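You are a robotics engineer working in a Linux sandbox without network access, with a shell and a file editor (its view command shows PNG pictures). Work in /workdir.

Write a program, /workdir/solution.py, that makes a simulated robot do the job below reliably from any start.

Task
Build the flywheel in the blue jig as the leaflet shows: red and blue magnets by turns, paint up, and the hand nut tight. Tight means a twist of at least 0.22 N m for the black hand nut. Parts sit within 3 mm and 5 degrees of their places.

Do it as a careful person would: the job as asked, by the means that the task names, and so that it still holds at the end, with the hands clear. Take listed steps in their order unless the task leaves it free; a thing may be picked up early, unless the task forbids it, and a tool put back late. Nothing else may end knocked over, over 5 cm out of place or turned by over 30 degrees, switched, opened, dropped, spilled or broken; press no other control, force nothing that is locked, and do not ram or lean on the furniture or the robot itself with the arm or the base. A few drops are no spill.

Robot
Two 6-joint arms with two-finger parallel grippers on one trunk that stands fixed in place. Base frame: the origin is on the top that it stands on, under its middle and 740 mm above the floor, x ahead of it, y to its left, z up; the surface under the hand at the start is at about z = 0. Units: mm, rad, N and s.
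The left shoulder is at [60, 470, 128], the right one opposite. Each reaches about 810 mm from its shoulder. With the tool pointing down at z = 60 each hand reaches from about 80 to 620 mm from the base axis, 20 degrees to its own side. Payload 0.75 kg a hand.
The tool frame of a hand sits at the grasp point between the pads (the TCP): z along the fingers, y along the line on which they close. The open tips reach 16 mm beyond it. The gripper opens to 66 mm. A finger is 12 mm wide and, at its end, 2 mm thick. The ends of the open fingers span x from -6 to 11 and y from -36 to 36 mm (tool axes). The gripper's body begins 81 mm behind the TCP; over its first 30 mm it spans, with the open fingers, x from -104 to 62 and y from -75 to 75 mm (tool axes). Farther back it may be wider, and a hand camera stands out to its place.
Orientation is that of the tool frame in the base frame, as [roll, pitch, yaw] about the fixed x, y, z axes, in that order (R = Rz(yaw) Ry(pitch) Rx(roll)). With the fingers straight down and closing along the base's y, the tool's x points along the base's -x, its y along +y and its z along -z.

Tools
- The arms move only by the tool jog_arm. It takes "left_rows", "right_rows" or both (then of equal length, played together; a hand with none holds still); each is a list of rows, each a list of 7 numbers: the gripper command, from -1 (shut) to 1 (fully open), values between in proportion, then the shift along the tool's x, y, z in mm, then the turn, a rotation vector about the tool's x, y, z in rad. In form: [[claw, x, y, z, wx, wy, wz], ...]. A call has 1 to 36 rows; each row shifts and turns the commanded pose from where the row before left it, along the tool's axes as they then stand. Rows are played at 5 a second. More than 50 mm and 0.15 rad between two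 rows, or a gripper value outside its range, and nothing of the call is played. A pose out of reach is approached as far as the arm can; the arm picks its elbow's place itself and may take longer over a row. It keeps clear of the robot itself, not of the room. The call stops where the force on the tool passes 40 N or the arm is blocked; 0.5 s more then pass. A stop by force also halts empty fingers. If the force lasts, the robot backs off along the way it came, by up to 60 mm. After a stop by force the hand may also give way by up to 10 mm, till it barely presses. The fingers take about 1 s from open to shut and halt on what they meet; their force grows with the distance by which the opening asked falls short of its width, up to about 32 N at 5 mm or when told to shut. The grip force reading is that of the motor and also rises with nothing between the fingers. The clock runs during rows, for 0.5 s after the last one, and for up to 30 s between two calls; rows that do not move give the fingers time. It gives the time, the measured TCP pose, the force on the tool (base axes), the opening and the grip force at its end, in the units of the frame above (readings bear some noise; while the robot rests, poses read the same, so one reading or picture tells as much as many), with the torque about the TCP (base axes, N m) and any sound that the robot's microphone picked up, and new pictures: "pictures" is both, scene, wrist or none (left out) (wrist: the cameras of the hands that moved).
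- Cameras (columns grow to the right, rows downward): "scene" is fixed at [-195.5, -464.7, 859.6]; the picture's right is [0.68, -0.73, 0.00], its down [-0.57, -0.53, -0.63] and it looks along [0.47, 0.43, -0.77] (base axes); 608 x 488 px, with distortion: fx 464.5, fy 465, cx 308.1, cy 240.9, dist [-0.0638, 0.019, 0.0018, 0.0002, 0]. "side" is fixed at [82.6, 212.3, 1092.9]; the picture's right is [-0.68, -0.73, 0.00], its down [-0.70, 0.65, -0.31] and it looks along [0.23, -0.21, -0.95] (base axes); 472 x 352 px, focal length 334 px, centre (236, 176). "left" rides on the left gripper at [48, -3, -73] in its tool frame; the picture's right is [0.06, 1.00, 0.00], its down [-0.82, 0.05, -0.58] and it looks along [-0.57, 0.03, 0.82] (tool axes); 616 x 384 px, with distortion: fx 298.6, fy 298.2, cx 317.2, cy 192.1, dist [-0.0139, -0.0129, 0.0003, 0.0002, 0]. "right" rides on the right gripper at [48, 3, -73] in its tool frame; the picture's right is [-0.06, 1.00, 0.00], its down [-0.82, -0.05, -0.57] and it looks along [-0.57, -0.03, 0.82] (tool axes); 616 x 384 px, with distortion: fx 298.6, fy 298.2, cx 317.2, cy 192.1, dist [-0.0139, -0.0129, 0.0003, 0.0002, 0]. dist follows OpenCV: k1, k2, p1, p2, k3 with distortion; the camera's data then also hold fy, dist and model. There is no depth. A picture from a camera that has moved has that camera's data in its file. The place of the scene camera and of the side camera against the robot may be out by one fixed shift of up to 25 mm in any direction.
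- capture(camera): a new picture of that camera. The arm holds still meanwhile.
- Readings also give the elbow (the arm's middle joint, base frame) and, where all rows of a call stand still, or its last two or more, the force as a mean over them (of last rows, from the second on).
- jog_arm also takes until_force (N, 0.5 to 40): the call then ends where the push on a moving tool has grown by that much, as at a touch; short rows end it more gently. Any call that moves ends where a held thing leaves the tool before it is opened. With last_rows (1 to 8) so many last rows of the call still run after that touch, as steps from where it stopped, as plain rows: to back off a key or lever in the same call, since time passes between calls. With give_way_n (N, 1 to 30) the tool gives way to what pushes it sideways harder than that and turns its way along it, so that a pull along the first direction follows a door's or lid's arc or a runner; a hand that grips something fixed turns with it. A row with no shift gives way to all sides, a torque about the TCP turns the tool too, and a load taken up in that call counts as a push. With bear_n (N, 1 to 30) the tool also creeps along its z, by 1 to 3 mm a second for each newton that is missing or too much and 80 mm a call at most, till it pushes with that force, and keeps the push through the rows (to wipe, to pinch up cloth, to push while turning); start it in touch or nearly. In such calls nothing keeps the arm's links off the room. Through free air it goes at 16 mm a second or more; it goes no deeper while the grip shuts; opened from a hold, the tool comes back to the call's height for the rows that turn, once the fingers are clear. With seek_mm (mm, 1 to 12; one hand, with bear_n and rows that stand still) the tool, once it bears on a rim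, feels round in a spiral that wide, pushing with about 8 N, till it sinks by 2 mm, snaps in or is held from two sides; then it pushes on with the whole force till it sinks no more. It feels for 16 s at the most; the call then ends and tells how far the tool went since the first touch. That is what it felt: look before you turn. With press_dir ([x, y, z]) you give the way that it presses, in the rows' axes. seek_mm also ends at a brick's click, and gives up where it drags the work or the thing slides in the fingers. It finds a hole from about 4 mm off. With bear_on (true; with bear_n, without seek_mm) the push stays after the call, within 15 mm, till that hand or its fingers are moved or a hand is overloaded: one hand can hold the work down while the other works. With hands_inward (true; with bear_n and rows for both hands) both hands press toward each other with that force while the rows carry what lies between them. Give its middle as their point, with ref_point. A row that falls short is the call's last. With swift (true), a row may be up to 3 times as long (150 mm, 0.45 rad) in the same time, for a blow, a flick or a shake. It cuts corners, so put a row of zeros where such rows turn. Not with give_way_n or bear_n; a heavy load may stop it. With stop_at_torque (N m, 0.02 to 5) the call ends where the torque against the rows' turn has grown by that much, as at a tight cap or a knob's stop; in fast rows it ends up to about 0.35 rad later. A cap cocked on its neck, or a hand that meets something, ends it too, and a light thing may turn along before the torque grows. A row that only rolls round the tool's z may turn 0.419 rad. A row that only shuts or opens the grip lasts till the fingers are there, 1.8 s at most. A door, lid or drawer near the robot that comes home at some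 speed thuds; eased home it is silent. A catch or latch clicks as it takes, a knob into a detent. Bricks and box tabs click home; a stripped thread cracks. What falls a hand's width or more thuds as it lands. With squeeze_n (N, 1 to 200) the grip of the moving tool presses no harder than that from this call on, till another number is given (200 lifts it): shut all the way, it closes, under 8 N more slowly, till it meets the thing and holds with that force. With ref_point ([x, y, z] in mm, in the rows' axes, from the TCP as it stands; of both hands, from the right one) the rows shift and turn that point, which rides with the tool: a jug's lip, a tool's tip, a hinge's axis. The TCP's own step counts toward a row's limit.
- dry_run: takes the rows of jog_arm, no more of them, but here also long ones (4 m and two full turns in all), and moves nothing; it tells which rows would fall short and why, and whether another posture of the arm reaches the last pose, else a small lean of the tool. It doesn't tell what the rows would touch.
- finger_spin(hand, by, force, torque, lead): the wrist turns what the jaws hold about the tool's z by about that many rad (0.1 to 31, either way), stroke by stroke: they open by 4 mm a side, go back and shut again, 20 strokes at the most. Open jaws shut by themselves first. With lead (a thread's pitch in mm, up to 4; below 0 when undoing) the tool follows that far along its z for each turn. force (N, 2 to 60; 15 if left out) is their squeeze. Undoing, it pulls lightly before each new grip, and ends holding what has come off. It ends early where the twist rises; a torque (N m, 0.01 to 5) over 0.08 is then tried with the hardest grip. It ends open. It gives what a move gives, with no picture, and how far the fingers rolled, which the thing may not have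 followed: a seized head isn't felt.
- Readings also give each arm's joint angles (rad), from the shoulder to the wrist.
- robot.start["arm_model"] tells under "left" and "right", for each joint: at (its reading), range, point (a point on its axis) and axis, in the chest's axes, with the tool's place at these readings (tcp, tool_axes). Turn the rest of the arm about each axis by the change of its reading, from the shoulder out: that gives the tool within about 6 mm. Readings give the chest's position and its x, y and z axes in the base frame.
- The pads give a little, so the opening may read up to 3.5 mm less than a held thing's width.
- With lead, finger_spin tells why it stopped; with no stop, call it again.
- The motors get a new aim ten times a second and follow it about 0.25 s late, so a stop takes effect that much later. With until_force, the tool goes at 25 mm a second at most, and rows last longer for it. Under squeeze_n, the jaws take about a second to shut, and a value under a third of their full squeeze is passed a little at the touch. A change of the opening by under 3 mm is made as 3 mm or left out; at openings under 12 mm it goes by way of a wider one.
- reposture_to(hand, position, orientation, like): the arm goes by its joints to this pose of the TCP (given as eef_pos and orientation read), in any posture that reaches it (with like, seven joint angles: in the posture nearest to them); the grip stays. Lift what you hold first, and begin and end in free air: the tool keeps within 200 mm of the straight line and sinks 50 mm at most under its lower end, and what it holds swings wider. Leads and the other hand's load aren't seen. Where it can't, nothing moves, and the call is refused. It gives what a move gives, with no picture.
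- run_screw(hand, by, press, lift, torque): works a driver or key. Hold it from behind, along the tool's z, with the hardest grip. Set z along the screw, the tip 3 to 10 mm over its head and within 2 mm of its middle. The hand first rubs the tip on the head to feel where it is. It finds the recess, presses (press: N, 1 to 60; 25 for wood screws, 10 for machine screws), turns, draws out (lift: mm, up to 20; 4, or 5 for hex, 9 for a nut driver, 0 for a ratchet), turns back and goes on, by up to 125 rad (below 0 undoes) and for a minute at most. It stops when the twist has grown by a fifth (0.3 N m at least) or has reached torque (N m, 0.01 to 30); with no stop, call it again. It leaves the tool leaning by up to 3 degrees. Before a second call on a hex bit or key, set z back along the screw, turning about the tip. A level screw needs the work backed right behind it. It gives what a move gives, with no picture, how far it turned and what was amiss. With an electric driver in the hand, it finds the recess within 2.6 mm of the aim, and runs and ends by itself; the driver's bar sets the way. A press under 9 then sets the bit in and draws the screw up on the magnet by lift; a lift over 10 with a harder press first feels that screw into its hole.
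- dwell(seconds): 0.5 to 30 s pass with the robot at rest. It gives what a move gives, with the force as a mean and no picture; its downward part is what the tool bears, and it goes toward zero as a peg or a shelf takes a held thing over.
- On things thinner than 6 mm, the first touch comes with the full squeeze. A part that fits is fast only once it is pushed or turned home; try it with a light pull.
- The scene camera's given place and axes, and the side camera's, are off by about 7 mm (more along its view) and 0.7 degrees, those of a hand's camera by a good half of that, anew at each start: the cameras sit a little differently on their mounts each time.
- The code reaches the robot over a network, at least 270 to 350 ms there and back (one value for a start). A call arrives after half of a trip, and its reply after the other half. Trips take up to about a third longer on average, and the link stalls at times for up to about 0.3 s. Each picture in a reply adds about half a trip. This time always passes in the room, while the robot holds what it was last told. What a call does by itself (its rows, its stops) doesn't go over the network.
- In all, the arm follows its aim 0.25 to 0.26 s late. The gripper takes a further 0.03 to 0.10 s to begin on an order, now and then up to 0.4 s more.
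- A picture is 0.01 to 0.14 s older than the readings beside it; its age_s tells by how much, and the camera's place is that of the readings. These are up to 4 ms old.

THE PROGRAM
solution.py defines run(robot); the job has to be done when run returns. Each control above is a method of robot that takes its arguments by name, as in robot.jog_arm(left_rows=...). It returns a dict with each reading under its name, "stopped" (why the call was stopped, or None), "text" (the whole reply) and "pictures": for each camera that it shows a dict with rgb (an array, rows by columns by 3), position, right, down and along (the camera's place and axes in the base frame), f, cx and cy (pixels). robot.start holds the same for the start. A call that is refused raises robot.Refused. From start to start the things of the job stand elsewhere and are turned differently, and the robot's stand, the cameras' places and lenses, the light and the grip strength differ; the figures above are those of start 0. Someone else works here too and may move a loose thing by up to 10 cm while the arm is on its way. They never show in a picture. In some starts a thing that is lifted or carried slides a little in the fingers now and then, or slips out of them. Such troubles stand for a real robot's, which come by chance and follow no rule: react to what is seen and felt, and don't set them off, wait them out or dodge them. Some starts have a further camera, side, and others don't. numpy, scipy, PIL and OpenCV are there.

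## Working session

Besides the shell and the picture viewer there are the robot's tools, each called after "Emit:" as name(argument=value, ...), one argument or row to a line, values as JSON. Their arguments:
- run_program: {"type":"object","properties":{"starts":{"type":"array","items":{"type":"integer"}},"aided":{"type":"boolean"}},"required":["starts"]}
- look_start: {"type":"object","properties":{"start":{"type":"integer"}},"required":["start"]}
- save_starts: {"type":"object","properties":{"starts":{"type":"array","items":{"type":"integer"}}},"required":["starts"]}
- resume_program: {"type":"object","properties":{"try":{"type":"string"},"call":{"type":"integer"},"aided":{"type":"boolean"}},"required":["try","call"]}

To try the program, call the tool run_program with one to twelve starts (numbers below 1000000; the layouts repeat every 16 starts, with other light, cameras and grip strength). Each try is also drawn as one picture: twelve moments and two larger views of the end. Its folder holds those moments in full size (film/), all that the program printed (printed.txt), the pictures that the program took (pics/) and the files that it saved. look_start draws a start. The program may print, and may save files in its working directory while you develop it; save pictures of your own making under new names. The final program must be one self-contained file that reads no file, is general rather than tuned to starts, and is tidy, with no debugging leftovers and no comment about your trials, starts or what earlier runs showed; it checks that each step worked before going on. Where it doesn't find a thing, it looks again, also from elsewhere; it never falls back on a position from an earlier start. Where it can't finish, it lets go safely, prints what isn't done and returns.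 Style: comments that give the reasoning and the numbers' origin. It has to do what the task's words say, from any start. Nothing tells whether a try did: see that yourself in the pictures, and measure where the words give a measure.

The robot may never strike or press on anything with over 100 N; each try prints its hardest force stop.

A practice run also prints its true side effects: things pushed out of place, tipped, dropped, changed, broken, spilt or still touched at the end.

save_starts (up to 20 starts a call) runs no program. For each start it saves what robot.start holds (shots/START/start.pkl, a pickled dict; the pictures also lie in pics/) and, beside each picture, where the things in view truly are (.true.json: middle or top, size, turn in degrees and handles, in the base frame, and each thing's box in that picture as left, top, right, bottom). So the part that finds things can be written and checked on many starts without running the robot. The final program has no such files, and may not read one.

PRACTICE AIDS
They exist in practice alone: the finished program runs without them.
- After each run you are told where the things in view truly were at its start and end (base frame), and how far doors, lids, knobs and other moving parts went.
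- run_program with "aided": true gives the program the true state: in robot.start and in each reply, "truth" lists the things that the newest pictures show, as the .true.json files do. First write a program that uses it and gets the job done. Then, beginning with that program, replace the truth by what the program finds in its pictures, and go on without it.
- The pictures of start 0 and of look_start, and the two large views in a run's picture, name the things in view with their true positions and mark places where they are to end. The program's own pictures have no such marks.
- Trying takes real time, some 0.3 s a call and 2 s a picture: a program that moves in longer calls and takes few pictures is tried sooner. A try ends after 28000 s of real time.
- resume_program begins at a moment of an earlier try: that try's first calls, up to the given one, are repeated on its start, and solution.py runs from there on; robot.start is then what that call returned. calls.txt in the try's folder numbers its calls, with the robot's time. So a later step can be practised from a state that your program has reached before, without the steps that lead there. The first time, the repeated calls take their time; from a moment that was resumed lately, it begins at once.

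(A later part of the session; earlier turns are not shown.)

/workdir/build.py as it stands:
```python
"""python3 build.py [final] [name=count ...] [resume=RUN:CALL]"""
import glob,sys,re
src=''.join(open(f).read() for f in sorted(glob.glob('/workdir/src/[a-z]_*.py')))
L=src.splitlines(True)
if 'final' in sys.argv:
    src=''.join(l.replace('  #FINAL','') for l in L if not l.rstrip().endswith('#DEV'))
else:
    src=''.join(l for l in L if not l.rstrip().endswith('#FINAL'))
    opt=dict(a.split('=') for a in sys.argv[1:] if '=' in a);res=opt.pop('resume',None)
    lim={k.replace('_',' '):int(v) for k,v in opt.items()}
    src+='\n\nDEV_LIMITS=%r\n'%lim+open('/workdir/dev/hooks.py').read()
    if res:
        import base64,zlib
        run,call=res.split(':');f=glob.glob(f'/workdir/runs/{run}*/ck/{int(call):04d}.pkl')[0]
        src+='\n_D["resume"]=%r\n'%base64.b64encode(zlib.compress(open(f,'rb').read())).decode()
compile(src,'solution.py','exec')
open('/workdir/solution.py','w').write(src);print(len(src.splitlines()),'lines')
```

```bash
cd /workdir && sed -n 290,520p src/i_*.py; cat dev/hooks.py dev/ck.py dev/ed.py dev/core.py dev/sn.py
```

```text
    def sight_jig(self, view=None):
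        """Where the jig is by the newest picture, for the arm as it stands now."""
        view = self.rig.view
        screens = [(self.held.kind.shape, view.update().tool @ self.held.pose)] if self.held else []
        sighting, fit = self.bench.sight(view, "jig", screens)
        log("   jig %.2f %.2f" % (fit.support, fit.seen), pose_text(difference(self.bench.jig(), fit.pose, (0, 0, 45))))  #DEV
        snap("jig", sighting, fit.pose)  #DEV
        return fit.pose if fit.support > .4 else self.bench.jig()

    def misplacement(self, seat):
        """Measures both the held part and the seat; returns where the seat is, and the part's nudge from it."""
        self.feel()
        place = self.sight_jig() @ seat
        log("   over", pose_text(difference(place, self.tool() @ self.held.pose)))  #DEV
        return place, difference(place, self.tool() @ self.held.pose)

    def release_height(self, place):
        """How far over its seat the held part is when the fingers can go no deeper."""
        heights = np.arange(0, self.held.kind.entry - 2, .5)
        rooms = clearance(self.aim(shift(z=heights) @ place), swept_points(self.held.hold.width + RELEASE),
                          [(shape, self.bench.jig() @ pose) for shape, pose in self.bench.assembly()])
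        return heights[np.argmax(rooms >= min(1, rooms.max()))]

    def insert(self, seat):
        """Brings the held part into the mouth of its fit. Where it sits up on the edge, it is lifted and
        tried a little aside. Returns where the seat is."""
        kind = self.held.kind
        self.travel(self.aim(self.bench.jig() @ shift(z=kind.hover) @ seat), look=True)
        place, miss = self.misplacement(seat)
        for aside in PECKS:
            for _ in range(3):
                heights = max(miss[2] - 4, kind.entry + 4), kind.entry + 4
                self.move([self.aim(shift(z=z) @ place) for z in heights], NEAR, look=True)
                place, miss = self.misplacement(seat)
                if norm(miss[:2]) < 1.5 and norm(miss[3:]) < 1.5 * DEG:
                    break
            inside = max(kind.entry - 5, 0)
            self.move([self.aim(shift(*aside, z) @ place) for z in (kind.entry + 2, inside)], GENTLE, touching=True, look=True)
            self.feel()
            miss = difference(place, self.tool() @ self.held.pose)
            log("   entered", pose_text(miss), "of", inside)  #DEV
            if miss[2] < inside + 2.5:
                return shift(*aside) @ place
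        raise Trouble(f"the {kind.name} won't go in")

    def set_in(self, seat, nominal):
        kind, tries = self.held.kind, self.held.tries
        place = self.insert(seat)
        if kind.name == "nut":
            return self.screw_on(seat, nominal)
        height = self.release_height(place)
        self.move(self.aim(shift(z=height or -1) @ place), GENTLE, touching=True)
        log("   down", pose_text(difference(place, self.tool() @ self.held.pose)), "of", height)  #DEV
        self.bench.seated.append(Part(kind, seat, tries=tries, seat=nominal))
        self.release()

    def screw_on(self, seat, nominal):
        kind, self.held = self.held.kind, None
        self.bench.seated.append(Part(kind, seat, seat=nominal))
        for _ in range(5):
            reply = self.rig.spin(self.hand, by=31, force=20, torque=.35, lead=1.25)
            log(reply["text"], pose_text(inverse(self.bench.jig()) @ self.tool()))  #DEV
            if reply["stopped"]:
                break
        self.rig.grip(self.hand, 50)
        self.withdraw()

    def check(self, part):
        """Looks at a part that has been set in; returns its fit, in the jig's frame."""
        bench, kind = self.bench, part.kind
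        middle = apply(bench.jig(), part.middle())
        view = self.look_at(middle, 135 + kind.shape.radius, but=part)
        bench.seated.remove(part)
        _, jig = bench.sight(view, "jig", [(kind.shape, bench.jig() @ part.pose)])
        sighting = Sighting(view.picture, inverse(jig.pose) @ view.picture.pose, kind.shape, bench.assembly())
        bench.seated.append(part)
        fit = sighting.best([shift(z=z) @ part.pose for z in np.arange(0, kind.entry + 2, 2)], 1.5, spread(.5, 2, 1.5, 3))
        log("   check jig %.2f" % jig.support, pose_text(difference(bench.jig(), jig.pose, (0, 0, 45))), "part %.2f %.2f %.2f" % (fit.likeness, fit.support, fit.seen), pose_text(difference(part.seat, fit.pose)))  #DEV
        snap("check " + kind.name, sighting, fit.pose)  #DEV
        return fit

    def settle(self, part):
        fit = self.check(part)
        part.checked = True
        if fit.support > .5:
            part.pose = shift(*fit.pose[:2, 3], part.seat[2, 3]) @ rot(2, heading(fit.pose))

    def free_seats(self, step):
        """The step's free seats in each turn that fits: as the leaflet has them, and as the guide really offers them."""
        taken = [part.seat for part in self.bench.seated if part.kind.name == step.name]
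        free = [seat for seat in step.seats if all(norm((seat - other)[:3, 3]) > 1 for other in taken)]
        free = free[:max(DEV_LIMITS.get(step.name, 99) - len(taken), 0)]  #DEV
        nominal = (np.reshape(free, (-1, 1, 4, 4)) @ turns(KINDS[step.name].symmetry)).reshape(-1, 4, 4)
        for guide in self.bench.seated:
            if guide.kind.name == step.guide:
                offset = guide.pose @ inverse(guide.seat)
                return nominal, shift(*offset[:2, 3]) @ rot(2, heading(offset)) @ nominal
        return nominal, nominal

    def seating(self, part, seats, hands):
        """The best plan that takes a part straight into a seat, or None."""
        kind = part.kind
        order = np.arange(len(seats)) // kind.symmetry * (.6 if kind.name == "rivet" else 0)
        plans = [self.planner.plan(hand, part, self.bench.jig() @ shift(z=kind.drop) @ seats, order, True) for hand in hands]
        return min((plan for plan in plans if plan), key=lambda plan: plan.cost + (plan.hand == "left"), default=None)

    def staging(self, part, seats, hands):
        """The best plan that stands a part on the table, where a new grip can take it into a seat, or None."""
        kind, found = part.kind, []
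        for hand in hands:
            for spot in self.planner.free_spots({hand, "right"}, norm(kind.shape.corners[:, :2]).max(), part):
                poses = shift(*spot) @ turns(18)
                plan = self.planner.plan(hand, part, poses, np.zeros(len(poses)), False)
                if plan:
                    plan.spot, pose = poses[plan.goal], part.pose
                    staged = Part(kind, plan.spot)
                    part.pose = pose if part.hold else plan.spot @ shift(z=-1e3)  # it is no longer in its own way
                    onward = self.seating(staged, seats, SIDE)
                    part.pose = pose
                    if onward:
                        plan.cost += onward.cost
                        found.append(plan)
                if sum(plan.hand == hand for plan in found) > 1:
                    break
        return min(found, key=lambda plan: plan.cost, default=None)

    def choose(self, part, seats, hands):
        """The plan for a part, or None. A detour has to be much easier than the straight way."""
        direct = self.seating(part, seats, hands)
        if direct and direct.cost < 7 + 3 * part.tries:
            return direct
        detour = self.staging(part, seats, hands)
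        return detour if detour and (not direct or detour.cost < direct.cost - 2 - 3 * part.tries) else direct

    def fetch(self, step):
        """Takes up a part for the step, if it is where it was last seen."""
        kind, bench = KINDS[step.name], self.bench
        if not any(part.kind is kind for part in bench.loose):
            bench.mistaken = []
            if not self.search(kind, bench.jig()[:3, 3], 600):
                raise Defeat(f"no {kind.name} was found")
        part = max((part for part in bench.loose if part.kind is kind), key=lambda p: p.likeness - p.tries / 3)
        seats, hands = self.free_seats(step)[1], sorted(SIDE, key=lambda hand: norm(SHOULDER[hand] - part.middle()))
        plan = self.choose(part, seats, hands)
        log("PART", kind.name, pose_text(part.pose), plan and (plan.hand, round(float(plan.cost), 1)))  #DEV
        self.use(plan.hand if plan else hands[0])
        view = self.look_at(part.middle(), 135 + kind.shape.radius, part.pose @ plan.grip if plan else None, part)
        if not self.examine(view, part):
            bench.loose.remove(part)
            bench.mistaken.append(part)
            self.search(kind, part.middle(), 120)
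            return
        plan = self.choose(part, seats, [self.hand])
        part.tries += 1
        if not plan:
            raise Trouble(f"the {kind.name} can't be reached")
        log("   plan cost %.1f" % plan.cost, "lean %.0f" % (180 - tilt(part.pose @ plan.grip) / DEG), "opening", plan.opening, "goal", plan.goal if plan.spot is None else pose_text(plan.spot))  #DEV
        self.pick(part, plan)

    def deliver(self, step):
        """Sets the held part in, or puts it down for a better grip."""
        nominal, seats = self.free_seats(step)
        plan = self.choose(self.held, seats, [self.hand])
        log("   deliver", plan and ("cost %.1f" % plan.cost, pose_text(seats[plan.goal]) if plan.spot is None else "spot " + pose_text(plan.spot)))  #DEV
        if not plan:
            self.lay_down()
        elif plan.spot is None:
            self.set_in(seats[plan.goal], nominal[plan.goal])
        else:
            self.put_down(plan.spot)

    def recover(self):
        """Gets the hand clear after a trouble, and keeps hold of the part if it is still there."""
        held = self.held
        if held and self.rig.grip(self.hand, 0) < max(held.hold.width - 4, .8):
            self.held, self.arm.load = None, []
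            self.withdraw()
            self.search(held.kind, self.tool()[:3, 3] * (1, 1, 0), 120)
        else:
            if not held and not self.arm.asked:
                self.rig.grip(self.hand, self.arm.opening + 2 * RELEASE, relax=True)
            self.withdraw()

    def advance(self, step):
        """Does the next thing that the step needs. Returns whether the step was done already."""
        unchecked = [part for part in self.bench.seated if not part.checked]
        if self.held:
            self.deliver(step)
        elif unchecked:
            self.settle(unchecked[0])
        elif len(self.free_seats(step)[0]):
            self.fetch(step)
        else:
            return True
        return False

    def build(self):
        for step in STEPS:
            troubled = False
            for _ in range(8 * len(step.seats) + 12):
                dev_checkpoint(self, troubled)  #DEV
                try:
                    if troubled:
                        troubled = False
                        self.recover()
                    elif self.advance(step):
                        break
                except Trouble as trouble:
                    dev_trouble(trouble)  #DEV
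                    troubled = True
            else:
                raise Defeat(f"the {step.name} isn't in")


def run(robot):
    robot = dev_wrap(robot)  #DEV
    builder = Builder(robot)
    try:
        if not dev_resume(builder):  #DEV
            builder.survey()  #DEV
        builder.survey()  #FINAL
        builder.build()
        print("The flywheel is built.")
    except (Trouble, Defeat) as trouble:
        print("Not done:", trouble)
    builder.park()
    dev_end(builder)  #DEV
# development hooks, appended to the program by build.py
import os, sys, time, pickle, traceback
np.set_printoptions(precision=2, suppress=True, linewidth=200)
_D = dict(t=0., n=0, out=None, snaps=[], truth={}, replay=False, calls=0)
def pose_text(p):
    p = np.asarray(p)
    if p.shape == (4, 4): return "(%.1f %.1f %.1f t%.1f h%.1f)" % (*p[:3, 3], tilt(p) / DEG, heading(p) / DEG)
    return "[%.1f %.1f %.1f|%.1f %.1f %.1f]" % (*p[:3], *p[3:] / DEG)
def log(*a, level=1):
    if _D['out']: print(("%d %.0f" % (_D['calls'], _D['t'])) + (" ~" if level > 1 else ""), *a, file=_D['out'], flush=True)
def snap(tag, sighting, pose):
    if not _D['out'] or _D.get('nosnap'): return
    pic = sighting.picture; k = 2
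    im = cv2.resize(pic.rgb[..., ::-1], None, fx=k, fy=k, interpolation=cv2.INTER_CUBIC)
    if pose is not None:
        uv = sighting.drawn(pose, sighting.edges(pose))[0]; uv = (uv[sighting.usable(uv)] + .5) * k - .5
        for u in uv: cv2.circle(im, (int(round(u[0])), int(round(u[1]))), 1, (255, 0, 255), -1)
        if len(uv):
            x0, y0 = np.maximum(uv.min(0) - 50, 0).astype(int); x1, y1 = (uv.max(0) + 50).astype(int); im = im[y0:y1, x0:x1]
    os.makedirs(_D['dir'] + '/snaps', exist_ok=True)
    cv2.imwrite(_D['dir'] + '/snaps/%04d_%s.jpg' % (_D['calls'], tag.replace(' ', '_')), im[::-1, ::-1], [cv2.IMWRITE_JPEG_QUALITY, 88])
def log_parts(job):
    for p in job.bench.loose: log("  part", p.kind.name, "%.2f" % p.likeness, pose_text(p.pose))
class _Wrap:
    def __init__(s, robot):
        s.robot, s.start, s.Refused = robot, robot.start, robot.Refused
        s.f = None if _D['replay'] else open('replies.pkl', 'wb')
        if s.f: pickle.dump(('start', {}, robot.start), s.f)
    def __getattr__(s, name):
        def call(**kw):
            r = getattr(s.robot, name)(**kw); _D['calls'] += 1; _D['t'] = r.get('time_s', _D['t'])
            if s.f: pickle.dump((name, kw, r), s.f); s.f.flush()
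            if _D['t'] > DEV_LIMITS.get('time', 1e9) and not _D.get('late'): _D['late'] = 1; raise Defeat('dev: time')
            for t in r.get('truth') or []:
                key = (t['name'], *t['centre'], t.get('tilt'))
                if key not in _D['truth'] and _D['calls'] > 45: log("      truth", t['name'], t['centre'], 'yaw', t.get('yaw'), 'tilt', t.get('tilt'), level=2)
                _D['truth'][key] = 1
            return r
        return call
def dev_wrap(robot):
    if not _D['replay']: _D['out'] = open('out.txt', 'w'); _D['dir'] = '.'
    _D['c0'] = time.process_time()
    return _Wrap(robot)
def dev_end(job):
    log("END cpu %.0f" % (time.process_time() - _D['c0']))
    print("t", _D['t'], "cpu %.0f" % (time.process_time() - _D['c0']))
def _state(job):
    c, b = job.rig.calibration, job.bench
    def part(p):
        d = dict(p.__dict__); d['kind'] = p.kind.name; d['hold'] = p.hold and p.kind.holds.index(p.hold); return d
    return dict(calls=_D['calls'], cal=dict(c.__dict__), arms={h: dict(a.__dict__) for h, a in job.rig.arms.items()},
                fixtures=list(b.fixtures), leaflet=b.leaflet, lists={k: [part(p) for p in v] for k, v in b.__dict__.items() if isinstance(v, list)},
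                held=job.held and part(job.held), job={k: v for k, v in job.__dict__.items() if k not in ('robot', 'rig', 'bench', 'planner', 'held')})
def dev_checkpoint(job, troubled):
    if troubled or _D['replay']: return
    os.makedirs('ck', exist_ok=True); pickle.dump(_state(job), open('ck/%04d.pkl' % _D['calls'], 'wb'))
def dev_load(job, s):
    def part(d):
        k = KINDS[d['kind']]; p = Part(k, None); p.__dict__.update(d); p.kind = k; p.hold = None if d['hold'] is None else k.holds[d['hold']]; return p
    job.rig.calibration.__dict__.update(s['cal']); _D['calls'] = s['calls']
    for h, a in job.rig.arms.items(): a.__dict__.update(s['arms'][h])
    job.bench.fixtures = {n: {'jig': JIG, 'magnet rack': MAGNET_RACK, 'rivet rack': RIVET_RACK}[n] for n in s['fixtures']}
    job.bench.leaflet = s['leaflet']
    for k, v in s['lists'].items(): setattr(job.bench, k, [part(d) for d in v])
    job.held = s['held'] and part(s['held']); job.__dict__.update(s['job'])
def dev_resume(job):
    if 'state' in _D: s = _D['state']
    elif 'resume' in _D:
        import base64, zlib
        s = pickle.loads(zlib.decompress(base64.b64decode(_D['resume'])))
    else: return False
    dev_load(job, s); return True
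def dev_trouble(trouble):
    log("TROUBLE", trouble); _D['troubles'] = _D.get('troubles', 0) + 1
    if _D['troubles'] > DEV_LIMITS.get('troubles', 12): raise Defeat("dev: too many troubles")
def dev_examine_all(job):
    if not DEV_LIMITS.get('examine'): return
    for p in sorted(job.bench.loose, key=lambda p: -p.pose[1, 3]):
        try:
            job.use(min(SIDE, key=lambda h: norm(SHOULDER[h] - p.middle()))); log("EXAMINE", p.kind.name, pose_text(p.pose))
            log("  ->", job.examine(job.look_at(p.middle(), 135 + p.kind.shape.radius, None, p), p))
        except Trouble as t: log("TROUBLE", t)
"""job_at(run, call): job from the newest checkpoint <= call, with the readings and the view of that call"""
from core import *
from replay import records
import os
_log,_snap=log,snap
exec(open('/workdir/dev/hooks.py').read());_D['replay']=True
_R={}
def recs(run):
    if run not in _R: _R.clear();_R[run]=list(records(run))
    return _R[run]
class Fake: pass
def job_at(run,call,ck=None):
    R=recs(run);rb=Fake();rb.start=R[0][2];job=Builder(rb)
    cks=[int(os.path.basename(f)[:4]) for f in glob.glob(f'/workdir/runs/{run}/ck/*.pkl')]
    ck=ck or max([c for c in cks if c<=call] or [min(cks)])
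    dev_load(job,pickle.load(open(glob.glob(f'/workdir/runs/{run}/ck/%04d.pkl'%ck)[0],'rb')))
    r=R[call][2];h=next((h for h in SIDE if h+'_rows' in R[call][1]),job.hand);job.hand=h;job.rig.take_in(h,r);job.reply=r;_D['calls']=call
    return job
def pictured(run,a=0,b=10**9): return [i for i,r in enumerate(recs(run)) if a<=i<=b and i and r[2].get('pictures')]
def sub(f,a,b):
    f='/workdir/src/'+[n for n in __import__('os').listdir('/workdir/src') if n.startswith(f+'_')][0] if len(f)==1 else f
    s=open(f).read();assert s.count(a)==1,(f,a,s.count(a));open(f,'w').write(s.replace(a,b))
def between(f,a,b,new):
    f='/workdir/src/'+[n for n in __import__('os').listdir('/workdir/src') if n.startswith(f+'_')][0] if len(f)==1 else f
    s=open(f).read();assert s.count(a)==1,(f,a,s.count(a));i=s.index(a);j=s.index(b,i+len(a)) if b else len(s);open(f,'w').write(s[:i]+new+s[j:])
import glob,sys,pickle,time
sys.path.insert(0,'/workdir/dev')
DEV_LIMITS={}
def log(*a,**k): pass
def snap(*a,**k): pass
for _f in sorted(glob.glob('/workdir/src/[a-z]_*.py')): exec(compile(''.join('\n' if l.rstrip().endswith('#FINAL') else l for l in open(_f)),_f,'exec'))
from mont import mont
np.set_printoptions(precision=2,suppress=True,linewidth=190)
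RUNS={s:glob.glob(f'/workdir/runs/00[67]_start{s}/log.pkl')[0] for s in range(16)}
def load(run):
    d=pickle.load(open(RUNS[run] if isinstance(run,int) else glob.glob(f'/workdir/runs/{run}*/log.pkl')[0],'rb'))
    return d if isinstance(d,dict) else dict(log=d)
def overlay(items,scale=3,crop=True,pad=10,gamma=1):
    """items: (sighting, pose[, colour])"""
    pic=items[0][0].picture;im=cv2.resize((255*(pic.rgb[...,::-1]/255.)**gamma).astype(np.uint8),None,fx=scale,fy=scale,interpolation=cv2.INTER_CUBIC);U=[]
    for it in items:
        s,pose=it[:2];uv=s.drawn(pose,s.edges(pose))[0];U.append((uv+.5)*scale-.5)
        for u,ok in zip(U[-1],s.usable(uv)):
            if abs(u).max()<1e4 and ok: cv2.circle(im,(int(round(u[0])),int(round(u[1]))),1,it[2] if len(it)>2 else (0,0,255),-1)
    if crop and sum(map(len,U)):
        U=np.vstack(U);x0,y0=np.maximum(U.min(0)-pad*scale,0).astype(int);x1,y1=np.maximum(U.max(0)+pad*scale,0).astype(int)
        if im[y0:y1,x0:x1].size: im=im[y0:y1,x0:x1]
    return np.ascontiguousarray(im[::-1,::-1])
def tiles(ims,out='/tmp/m.png',cols=6,size=300,labels=None):
    mont([cv2.resize(i,None,fx=size/max(i.shape[:2]),fy=size/max(i.shape[:2]),interpolation=cv2.INTER_AREA) for i in ims],out,cols,1,labels=labels)
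def reading(r,hand):
    M=np.eye(4);M[:3,:3]=Rotation.from_euler('xyz',r[hand+'_orientation']).as_matrix();M[:3,3]=r[hand+'_eef_pos'];return M
def prepared(s):
    d=pickle.load(open(f'/tmp/prep{s}.pkl','rb'))
    for v in d['views']: v['p']=p=Picture(v['data']);p.pose=v['cam'];p.free=v['free']
    return d
"""sn.py RUN pattern [cols] [size]: montage of snaps"""
import sys,glob,cv2,os,re
from mont import mont
fs=[f for r in sorted(glob.glob(f'/workdir/runs/{sys.argv[1]}')) for f in sorted(glob.glob(r+'/snaps/*.jpg')) if re.search(sys.argv[2],os.path.basename(f))]
cols=int(sys.argv[3]) if len(sys.argv)>3 else 4;size=int(sys.argv[4]) if len(sys.argv)>4 else 400
ims=[cv2.imread(f) for f in fs][:36]
mont([cv2.resize(i,None,fx=size/max(i.shape[:2]),fy=size/max(i.shape[:2]),interpolation=cv2.INTER_AREA) for i in ims],'/tmp/m.png',cols,1,labels=[f.split('start')[-1].split('/')[0]+':'+os.path.basename(f)[:-4] for f in fs]);print(len(fs))
```

```bash
cd /workdir && python3 build.py rivet=2 red_magnet=2 blue_magnet=1 time=750 troubles=8
```

```text
2316 lines
```

View /workdir/start0/pics/000_scene.png

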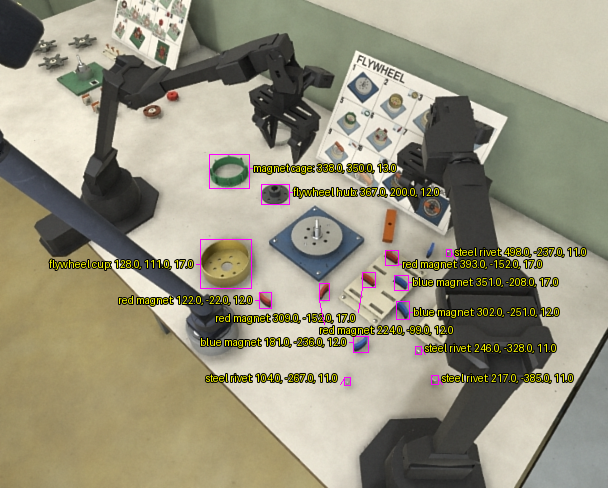

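Emit:
run_program(
  starts=[0,8,9,10,11,12],
  aided=true,
)

```text
start 0: the program ran to its end; ended at 187 s after 40 calls; force stops 0; side effects: none; picture: runs/014_start0/film.png
truly, at the start (base frame, mm): flywheel cup middle [128.0, 111.0, 17.0], turned -151.0 degrees; flywheel hub middle [367.0, 200.0, 12.0], turned -51.0 degrees; steel rivet middle [104.0, -267.0, 11.0], turned 154.0 degrees; steel rivet middle [246.0, -328.0, 11.0], turned 41.0 degrees; steel rivet middle [503.0, -369.0, 11.0], turned -135.0 degrees; steel rivet middle [498.0, -237.0, 11.0], turned 97.0 degrees; steel rivet middle [386.0, -385.0, 11.0], turned -64.0 degrees; steel rivet middle [217.0, -385.0, 11.0], turned 83.0 degrees; magnet cage middle [338.0, 350.0, 13.0], turned -63.0 degrees; red magnet middle [122.0, -22.0, 12.0], turned 180.0 degrees; blue magnet middle [181.0, -236.0, 12.0], turned -100.0 degrees; red magnet middle [309.0, -152.0, 17.0], turned 0.0 degrees; blue magnet middle [302.0, -251.0, 12.0], turned -17.0 degrees; red magnet middle [224.0, -99.0, 12.0], turned 100.0 degrees; blue magnet middle [351.0, -208.0, 17.0], turned 0.0 degrees; red magnet middle [393.0, -152.0, 17.0], turned 0.0 degrees
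truly, at the end (base frame, mm): flywheel cup middle [128.0, 111.0, 17.0], turned -151.0 degrees; flywheel hub middle [367.0, 200.0, 12.0], turned -51.0 degrees; steel rivet middle [104.0, -267.0, 11.0], turned 154.0 degrees; steel rivet middle [246.0, -328.0, 11.0], turned 41.0 degrees; steel rivet middle [503.0, -369.0, 11.0], turned -135.0 degrees; steel rivet middle [498.0, -237.0, 11.0], turned 97.0 degrees; steel rivet middle [386.0, -385.0, 11.0], turned -64.0 degrees; magnet cage middle [338.0, 350.0, 13.0], turned -63.0 degrees; red magnet middle [122.0, -22.0, 12.0], turned 180.0 degrees; blue magnet middle [181.0, -236.0, 12.0], turned -100.0 degrees; red magnet middle [309.0, -152.0, 17.0], turned 0.0 degrees; blue magnet middle [302.0, -251.0, 12.0], turned -17.0 degrees; red magnet middle [224.0, -99.0, 12.0], turned 100.0 degrees; blue magnet middle [351.0, -208.0, 17.0], turned 0.0 degrees; red magnet middle [393.0, -152.0, 17.0], turned 0.0 degrees; blue magnet middle [476.0, -204.0, 12.0], turned -76.0 degrees
Not done: dev: too many troubles
t 186.4 cpu 48

start 8: the program ran to its end; ended at 757 s after 267 calls; force stops 0; side effects: none; picture: runs/014_start8/film.png
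truly, at the start (base frame, mm): flywheel cup middle [212.0, 193.0, 17.0], turned -153.0 degrees; flywheel hub middle [470.0, 55.0, 12.0], turned 139.0 degrees; steel rivet middle [527.0, -276.0, 11.0], turned -163.0 degrees; steel rivet middle [146.0, -282.0, 11.0], turned -100.0 degrees; steel rivet middle [146.0, -318.0, 11.0], turned -114.0 degrees; steel rivet middle [352.0, -451.0, 11.0], turned 164.0 degrees; steel rivet middle [241.0, -304.0, 11.0], turned 19.0 degrees; steel rivet middle [386.0, -394.0, 11.0], turned -45.0 degrees; magnet cage middle [266.0, 343.0, 13.0], turned -178.0 degrees; red magnet middle [199.0, -67.0, 12.0], turned -179.0 degrees; blue magnet middle [232.0, -236.0, 12.0], turned 31.0 degrees; red magnet middle [235.0, -103.0, 12.0], turned -126.0 degrees; blue magnet middle [309.0, -208.0, 17.0], turned 0.0 degrees; red magnet middle [362.0, -103.0, 12.0], turned 34.0 degrees; blue magnet middle [351.0, -208.0, 17.0], turned 0.0 degrees; red magnet middle [393.0, -152.0, 17.0], turned 0.0 degrees
truly, at the end (base frame, mm): flywheel cup middle [320.0, 10.0, 47.0], turned -90.0 degrees; flywheel hub middle [320.0, 10.0, 46.0], turned -90.0 degrees; steel rivet middle [320.0, 37.0, 33.0], turned -99.0 degrees; steel rivet middle [146.0, -282.0, 11.0], turned -100.0 degrees; steel rivet middle [146.0, -318.0, 11.0], turned -114.0 degrees; steel rivet middle [320.0, -16.0, 33.0], turned -127.0 degrees; steel rivet middle [241.0, -304.0, 11.0], turned 19.0 degrees; steel rivet middle [386.0, -394.0, 11.0], turned -45.0 degrees; magnet cage middle [320.0, 9.0, 47.0], turned 134.0 degrees; red magnet middle [199.0, -67.0, 12.0], turned -179.0 degrees; blue magnet middle [232.0, -236.0, 12.0], turned 31.0 degrees; red magnet middle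 [367.0, 9.0, 48.0], turned -1.0 degrees; blue magnet middle [309.0, -208.0, 17.0], turned 0.0 degrees; red magnet middle [362.0, -103.0, 12.0], turned 34.0 degrees; blue magnet middle [354.0, 42.0, 48.0], turned 42.0 degrees; red magnet middle [322.0, 57.0, 48.0], turned 88.0 degrees
Not done: dev: time
t 756.5 cpu 78

start 9: the program ran to its end; ended at 407 s after 124 calls; force stops 0; side effects: none; picture: runs/014_start9/film.png
truly, at the start (base frame, mm): flywheel cup middle [381.0, 333.0, 17.0], turned 155.0 degrees; flywheel hub middle [307.0, 125.0, 12.0], turned -70.0 degrees; steel rivet middle [192.0, -300.0, 11.0], turned 119.0 degrees; steel rivet middle [189.0, -365.0, 11.0], turned 173.0 degrees; steel rivet middle [517.0, -354.0, 11.0], turned -96.0 degrees; steel rivet middle [606.0, -349.0, 11.0], turned 5.0 degrees; steel rivet middle [283.0, -223.0, 11.0], turned -28.0 degrees; steel rivet middle [221.0, -351.0, 11.0], turned 164.0 degrees; magnet cage middle [93.0, 180.0, 13.0], turned -117.0 degrees; red magnet middle [291.0, -190.0, 12.0], turned 5.0 degrees; blue magnet middle [100.0, -294.0, 12.0], turned -125.0 degrees; red magnet middle [309.0, -252.0, 17.0], turned 0.0 degrees; blue magnet middle [309.0, -308.0, 17.0], turned 0.0 degrees; red magnet middle [351.0, -252.0, 17.0], turned 0.0 degrees; blue magnet middle [351.0, -308.0, 17.0], turned 0.0 degrees; red magnet middle [393.0, -252.0, 17.0], turned 0.0 degrees
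truly, at the end (base frame, mm): flywheel cup middle [320.0, -90.0, 47.0], turned 90.0 degrees; flywheel hub middle [320.0, -90.0, 46.0], turned -90.0 degrees; steel rivet middle [189.0, -365.0, 11.0], turned 173.0 degrees; steel rivet middle [517.0, -354.0, 11.0], turned -96.0 degrees; steel rivet middle [606.0, -349.0, 11.0], turned 5.0 degrees; magnet cage middle [98.0, 182.0, 13.0], turned -116.0 degrees; red magnet middle [291.0, -190.0, 12.0], turned 5.0 degrees; red magnet middle [309.0, -252.0, 17.0], turned 0.0 degrees; blue magnet middle [309.0, -308.0, 17.0], turned 0.0 degrees; red magnet middle [351.0, -252.0, 17.0], turned 0.0 degrees; blue magnet middle [351.0, -308.0, 17.0], turned 0.0 degrees; red magnet middle [393.0, -252.0, 17.0], turned 0.0 degrees; blue magnet middle [441.0, -315.0, 12.0], turned 68.0 degrees; magnet liner middle [445.0, 121.0, 8.0], turned -15.0 degrees; clamp bar middle [471.0, -233.0, 6.0], turned -64.0 degrees; black hand nut middle [509.0, -392.0, 11.0], turned -3.0 degrees
Not done: dev: too many troubles
t 407.1 cpu 57

start 10: the program ran to its end; ended at 657 s after 187 calls; force stops 0; side effects: none; picture: runs/014_start10/film.png
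truly, at the start (base frame, mm): flywheel cup middle [257.0, 54.0, 17.0], turned -99.0 degrees; flywheel hub middle [466.0, -34.0, 12.0], turned 66.0 degrees; steel rivet middle [462.0, -321.0, 11.0], turned 135.0 degrees; steel rivet middle [334.0, -526.0, 11.0], turned -98.0 degrees; steel rivet middle [290.0, -510.0, 11.0], turned 80.0 degrees; steel rivet middle [197.0, -232.0, 11.0], turned 171.0 degrees; steel rivet middle [194.0, -351.0, 11.0], turned 169.0 degrees; steel rivet middle [655.0, -292.0, 11.0], turned 128.0 degrees; magnet cage middle [213.0, 346.0, 13.0], turned -28.0 degrees; red magnet middle [204.0, -172.0, 12.0], turned 119.0 degrees; blue magnet middle [181.0, -285.0, 12.0], turned 153.0 degrees; red magnet middle [309.0, -252.0, 17.0], turned 0.0 degrees; blue magnet middle [291.0, -365.0, 12.0], turned -59.0 degrees; red magnet middle [344.0, -189.0, 12.0], turned 21.0 degrees; blue magnet middle [366.0, -354.0, 12.0], turned 31.0 degrees; red magnet middle [393.0, -252.0, 17.0], turned 0.0 degrees
truly, at the end (base frame, mm): flywheel cup middle [320.0, -90.0, 47.0], turned -90.0 degrees; flywheel hub middle [320.0, -90.0, 46.0], turned -90.0 degrees; steel rivet middle [334.0, -526.0, 11.0], turned -98.0 degrees; steel rivet middle [290.0, -510.0, 11.0], turned 80.0 degrees; steel rivet middle [194.0, -351.0, 11.0], turned 169.0 degrees; steel rivet middle [655.0, -292.0, 11.0], turned 128.0 degrees; magnet cage middle [320.0, -90.0, 47.0], turned 45.0 degrees; red magnet middle [321.0, -42.0, 48.0], turned 87.0 degrees; blue magnet middle [181.0, -285.0, 12.0], turned 153.0 degrees; red magnet middle [368.0, -90.0, 48.0], turned -1.0 degrees; blue magnet middle [354.0, -56.0, 48.0], turned 45.0 degrees; red magnet middle [344.0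, -189.0, 12.0], turned 21.0 degrees; blue magnet middle [366.0, -354.0, 12.0], turned 31.0 degrees; red magnet middle [393.0, -252.0, 17.0], turned 0.0 degrees; blue magnet middle [393.0, -308.0, 17.0], turned 0.0 degrees; magnet liner middle [365.0, 213.0, 8.0], turned 76.0 degrees
Not done: no liner was found
t 656.6 cpu 67

start 11: the program ran to its end; ended at 542 s after 168 calls; force stops 0; side effects: none; picture: runs/014_start11/film.png
truly, at the start (base frame, mm): flywheel cup middle [232.0, 56.0, 17.0], turned -98.0 degrees; flywheel hub middle [465.0, -119.0, 12.0], turned 179.0 degrees; steel rivet middle [195.0, -211.0, 11.0], turned -158.0 degrees; steel rivet middle [303.0, -458.0, 11.0], turned -134.0 degrees; steel rivet middle [170.0, -54.0, 11.0], turned 98.0 degrees; steel rivet middle [394.0, -363.0, 11.0], turned 72.0 degrees; steel rivet middle [472.0, -393.0, 11.0], turned 54.0 degrees; steel rivet middle [475.0, -197.0, 11.0], turned 61.0 degrees; magnet cage middle [182.0, 262.0, 13.0], turned 22.0 degrees; red magnet middle [422.0, -188.0, 12.0], turned -46.0 degrees; blue magnet middle [130.0, -223.0, 12.0], turned -164.0 degrees; red magnet middle [309.0, -252.0, 17.0], turned 0.0 degrees; blue magnet middle [309.0, -308.0, 17.0], turned 0.0 degrees; red magnet middle [351.0, -252.0, 17.0], turned 0.0 degrees; blue magnet middle [351.0, -308.0, 17.0], turned 0.0 degrees; red magnet middle [393.0, -252.0, 17.0], turned 0.0 degrees
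truly, at the end (base frame, mm): flywheel cup middle [320.0, -90.0, 47.0], turned -90.0 degrees; flywheel hub middle [320.0, -90.0, 46.0], turned -91.0 degrees; steel rivet middle [72.0, -89.0, 4.0], turned -35.0 degrees; steel rivet middle [303.0, -458.0, 11.0], turned -134.0 degrees; steel rivet middle [320.0, -117.0, 33.0], turned 143.0 degrees; steel rivet middle [394.0, -363.0, 11.0], turned 72.0 degrees; steel rivet middle [472.0, -393.0, 11.0], turned 54.0 degrees; steel rivet middle [475.0, -197.0, 11.0], turned 61.0 degrees; magnet cage middle [319.0, -90.0, 47.0], turned 126.0 degrees; red magnet middle [422.0, -188.0, 12.0], turned -46.0 degrees; blue magnet middle [130.0, -223.0, 12.0], turned -164.0 degrees; red magnet middle [366.0, -96.0, 61.0], turned -8.0 degrees; blue magnet middle [357.0, -61.0, 63.0], turned 38.0 degrees; red magnet middle [324.0, -43.0, 61.0], turned 84.0 degrees; blue magnet middle [351.0, -308.0, 17.0], turned 0.0 degrees; red magnet middle [393.0, -252.0, 17.0], turned 0.0 degrees
Not done: dev: too many troubles
t 541.5 cpu 72

start 12: the program ran to its end; ended at 805 s after 262 calls; force stops 0; side effects: none; picture: runs/014_start12/film.png
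truly, at the start (base frame, mm): flywheel cup middle [266.0, 132.0, 17.0], turned 135.0 degrees; flywheel hub middle [175.0, -30.0, 12.0], turned -164.0 degrees; steel rivet middle [468.0, -263.0, 11.0], turned 29.0 degrees; steel rivet middle [344.0, -547.0, 11.0], turned 179.0 degrees; steel rivet middle [110.0, -238.0, 11.0], turned 126.0 degrees; steel rivet middle [205.0, -335.0, 11.0], turned 5.0 degrees; steel rivet middle [159.0, -361.0, 11.0], turned 124.0 degrees; magnet cage middle [355.0, 325.0, 13.0], turned 12.0 degrees; red magnet middle [171.0, -101.0, 12.0], turned -59.0 degrees; blue magnet middle [267.0, -308.0, 17.0], turned 0.0 degrees; red magnet middle [176.0, -171.0, 12.0], turned -48.0 degrees; blue magnet middle [309.0, -308.0, 17.0], turned 0.0 degrees; red magnet middle [351.0, -252.0, 17.0], turned 0.0 degrees; blue magnet middle [351.0, -308.0, 17.0], turned 0.0 degrees; red magnet middle [386.0, -210.0, 12.0], turned -51.0 degrees; blue magnet middle [393.0, -308.0, 17.0], turned 0.0 degrees
truly, at the end (base frame, mm): flywheel cup middle [320.0, -90.0, 47.0], turned 90.0 degrees; flywheel hub middle [320.0, -90.0, 46.0], turned -90.0 degrees; steel rivet middle [319.0, -131.0, 39.0], turned -101.0 degrees; steel rivet middle [319.0, -63.0, 33.0], turned -110.0 degrees; steel rivet middle [110.0, -238.0, 11.0], turned 126.0 degrees; steel rivet middle [205.0, -335.0, 11.0], turned 5.0 degrees; steel rivet middle [159.0, -361.0, 11.0], turned 124.0 degrees; steel rivet middle [237.0, -371.0, 11.0], turned 128.0 degrees; magnet cage middle [320.0, -90.0, 52.0], turned -49.0 degrees; red magnet middle [367.0, -93.0, 53.0], turned -4.0 degrees; blue magnet middle [267.0, -308.0, 17.0], turned 0.0 degrees; red magnet middle [176.0,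 -171.0, 12.0], turned -48.0 degrees; blue magnet middle [355.0, -58.0, 51.0], turned 42.0 degrees; red magnet middle [323.0, -43.0, 49.0], turned 85.0 degrees; blue magnet middle [351.0, -308.0, 17.0], turned 0.0 degrees; red magnet middle [386.0, -210.0, 12.0], turned -51.0 degrees
Not done: dev: time
t 804.5 cpu 74
```

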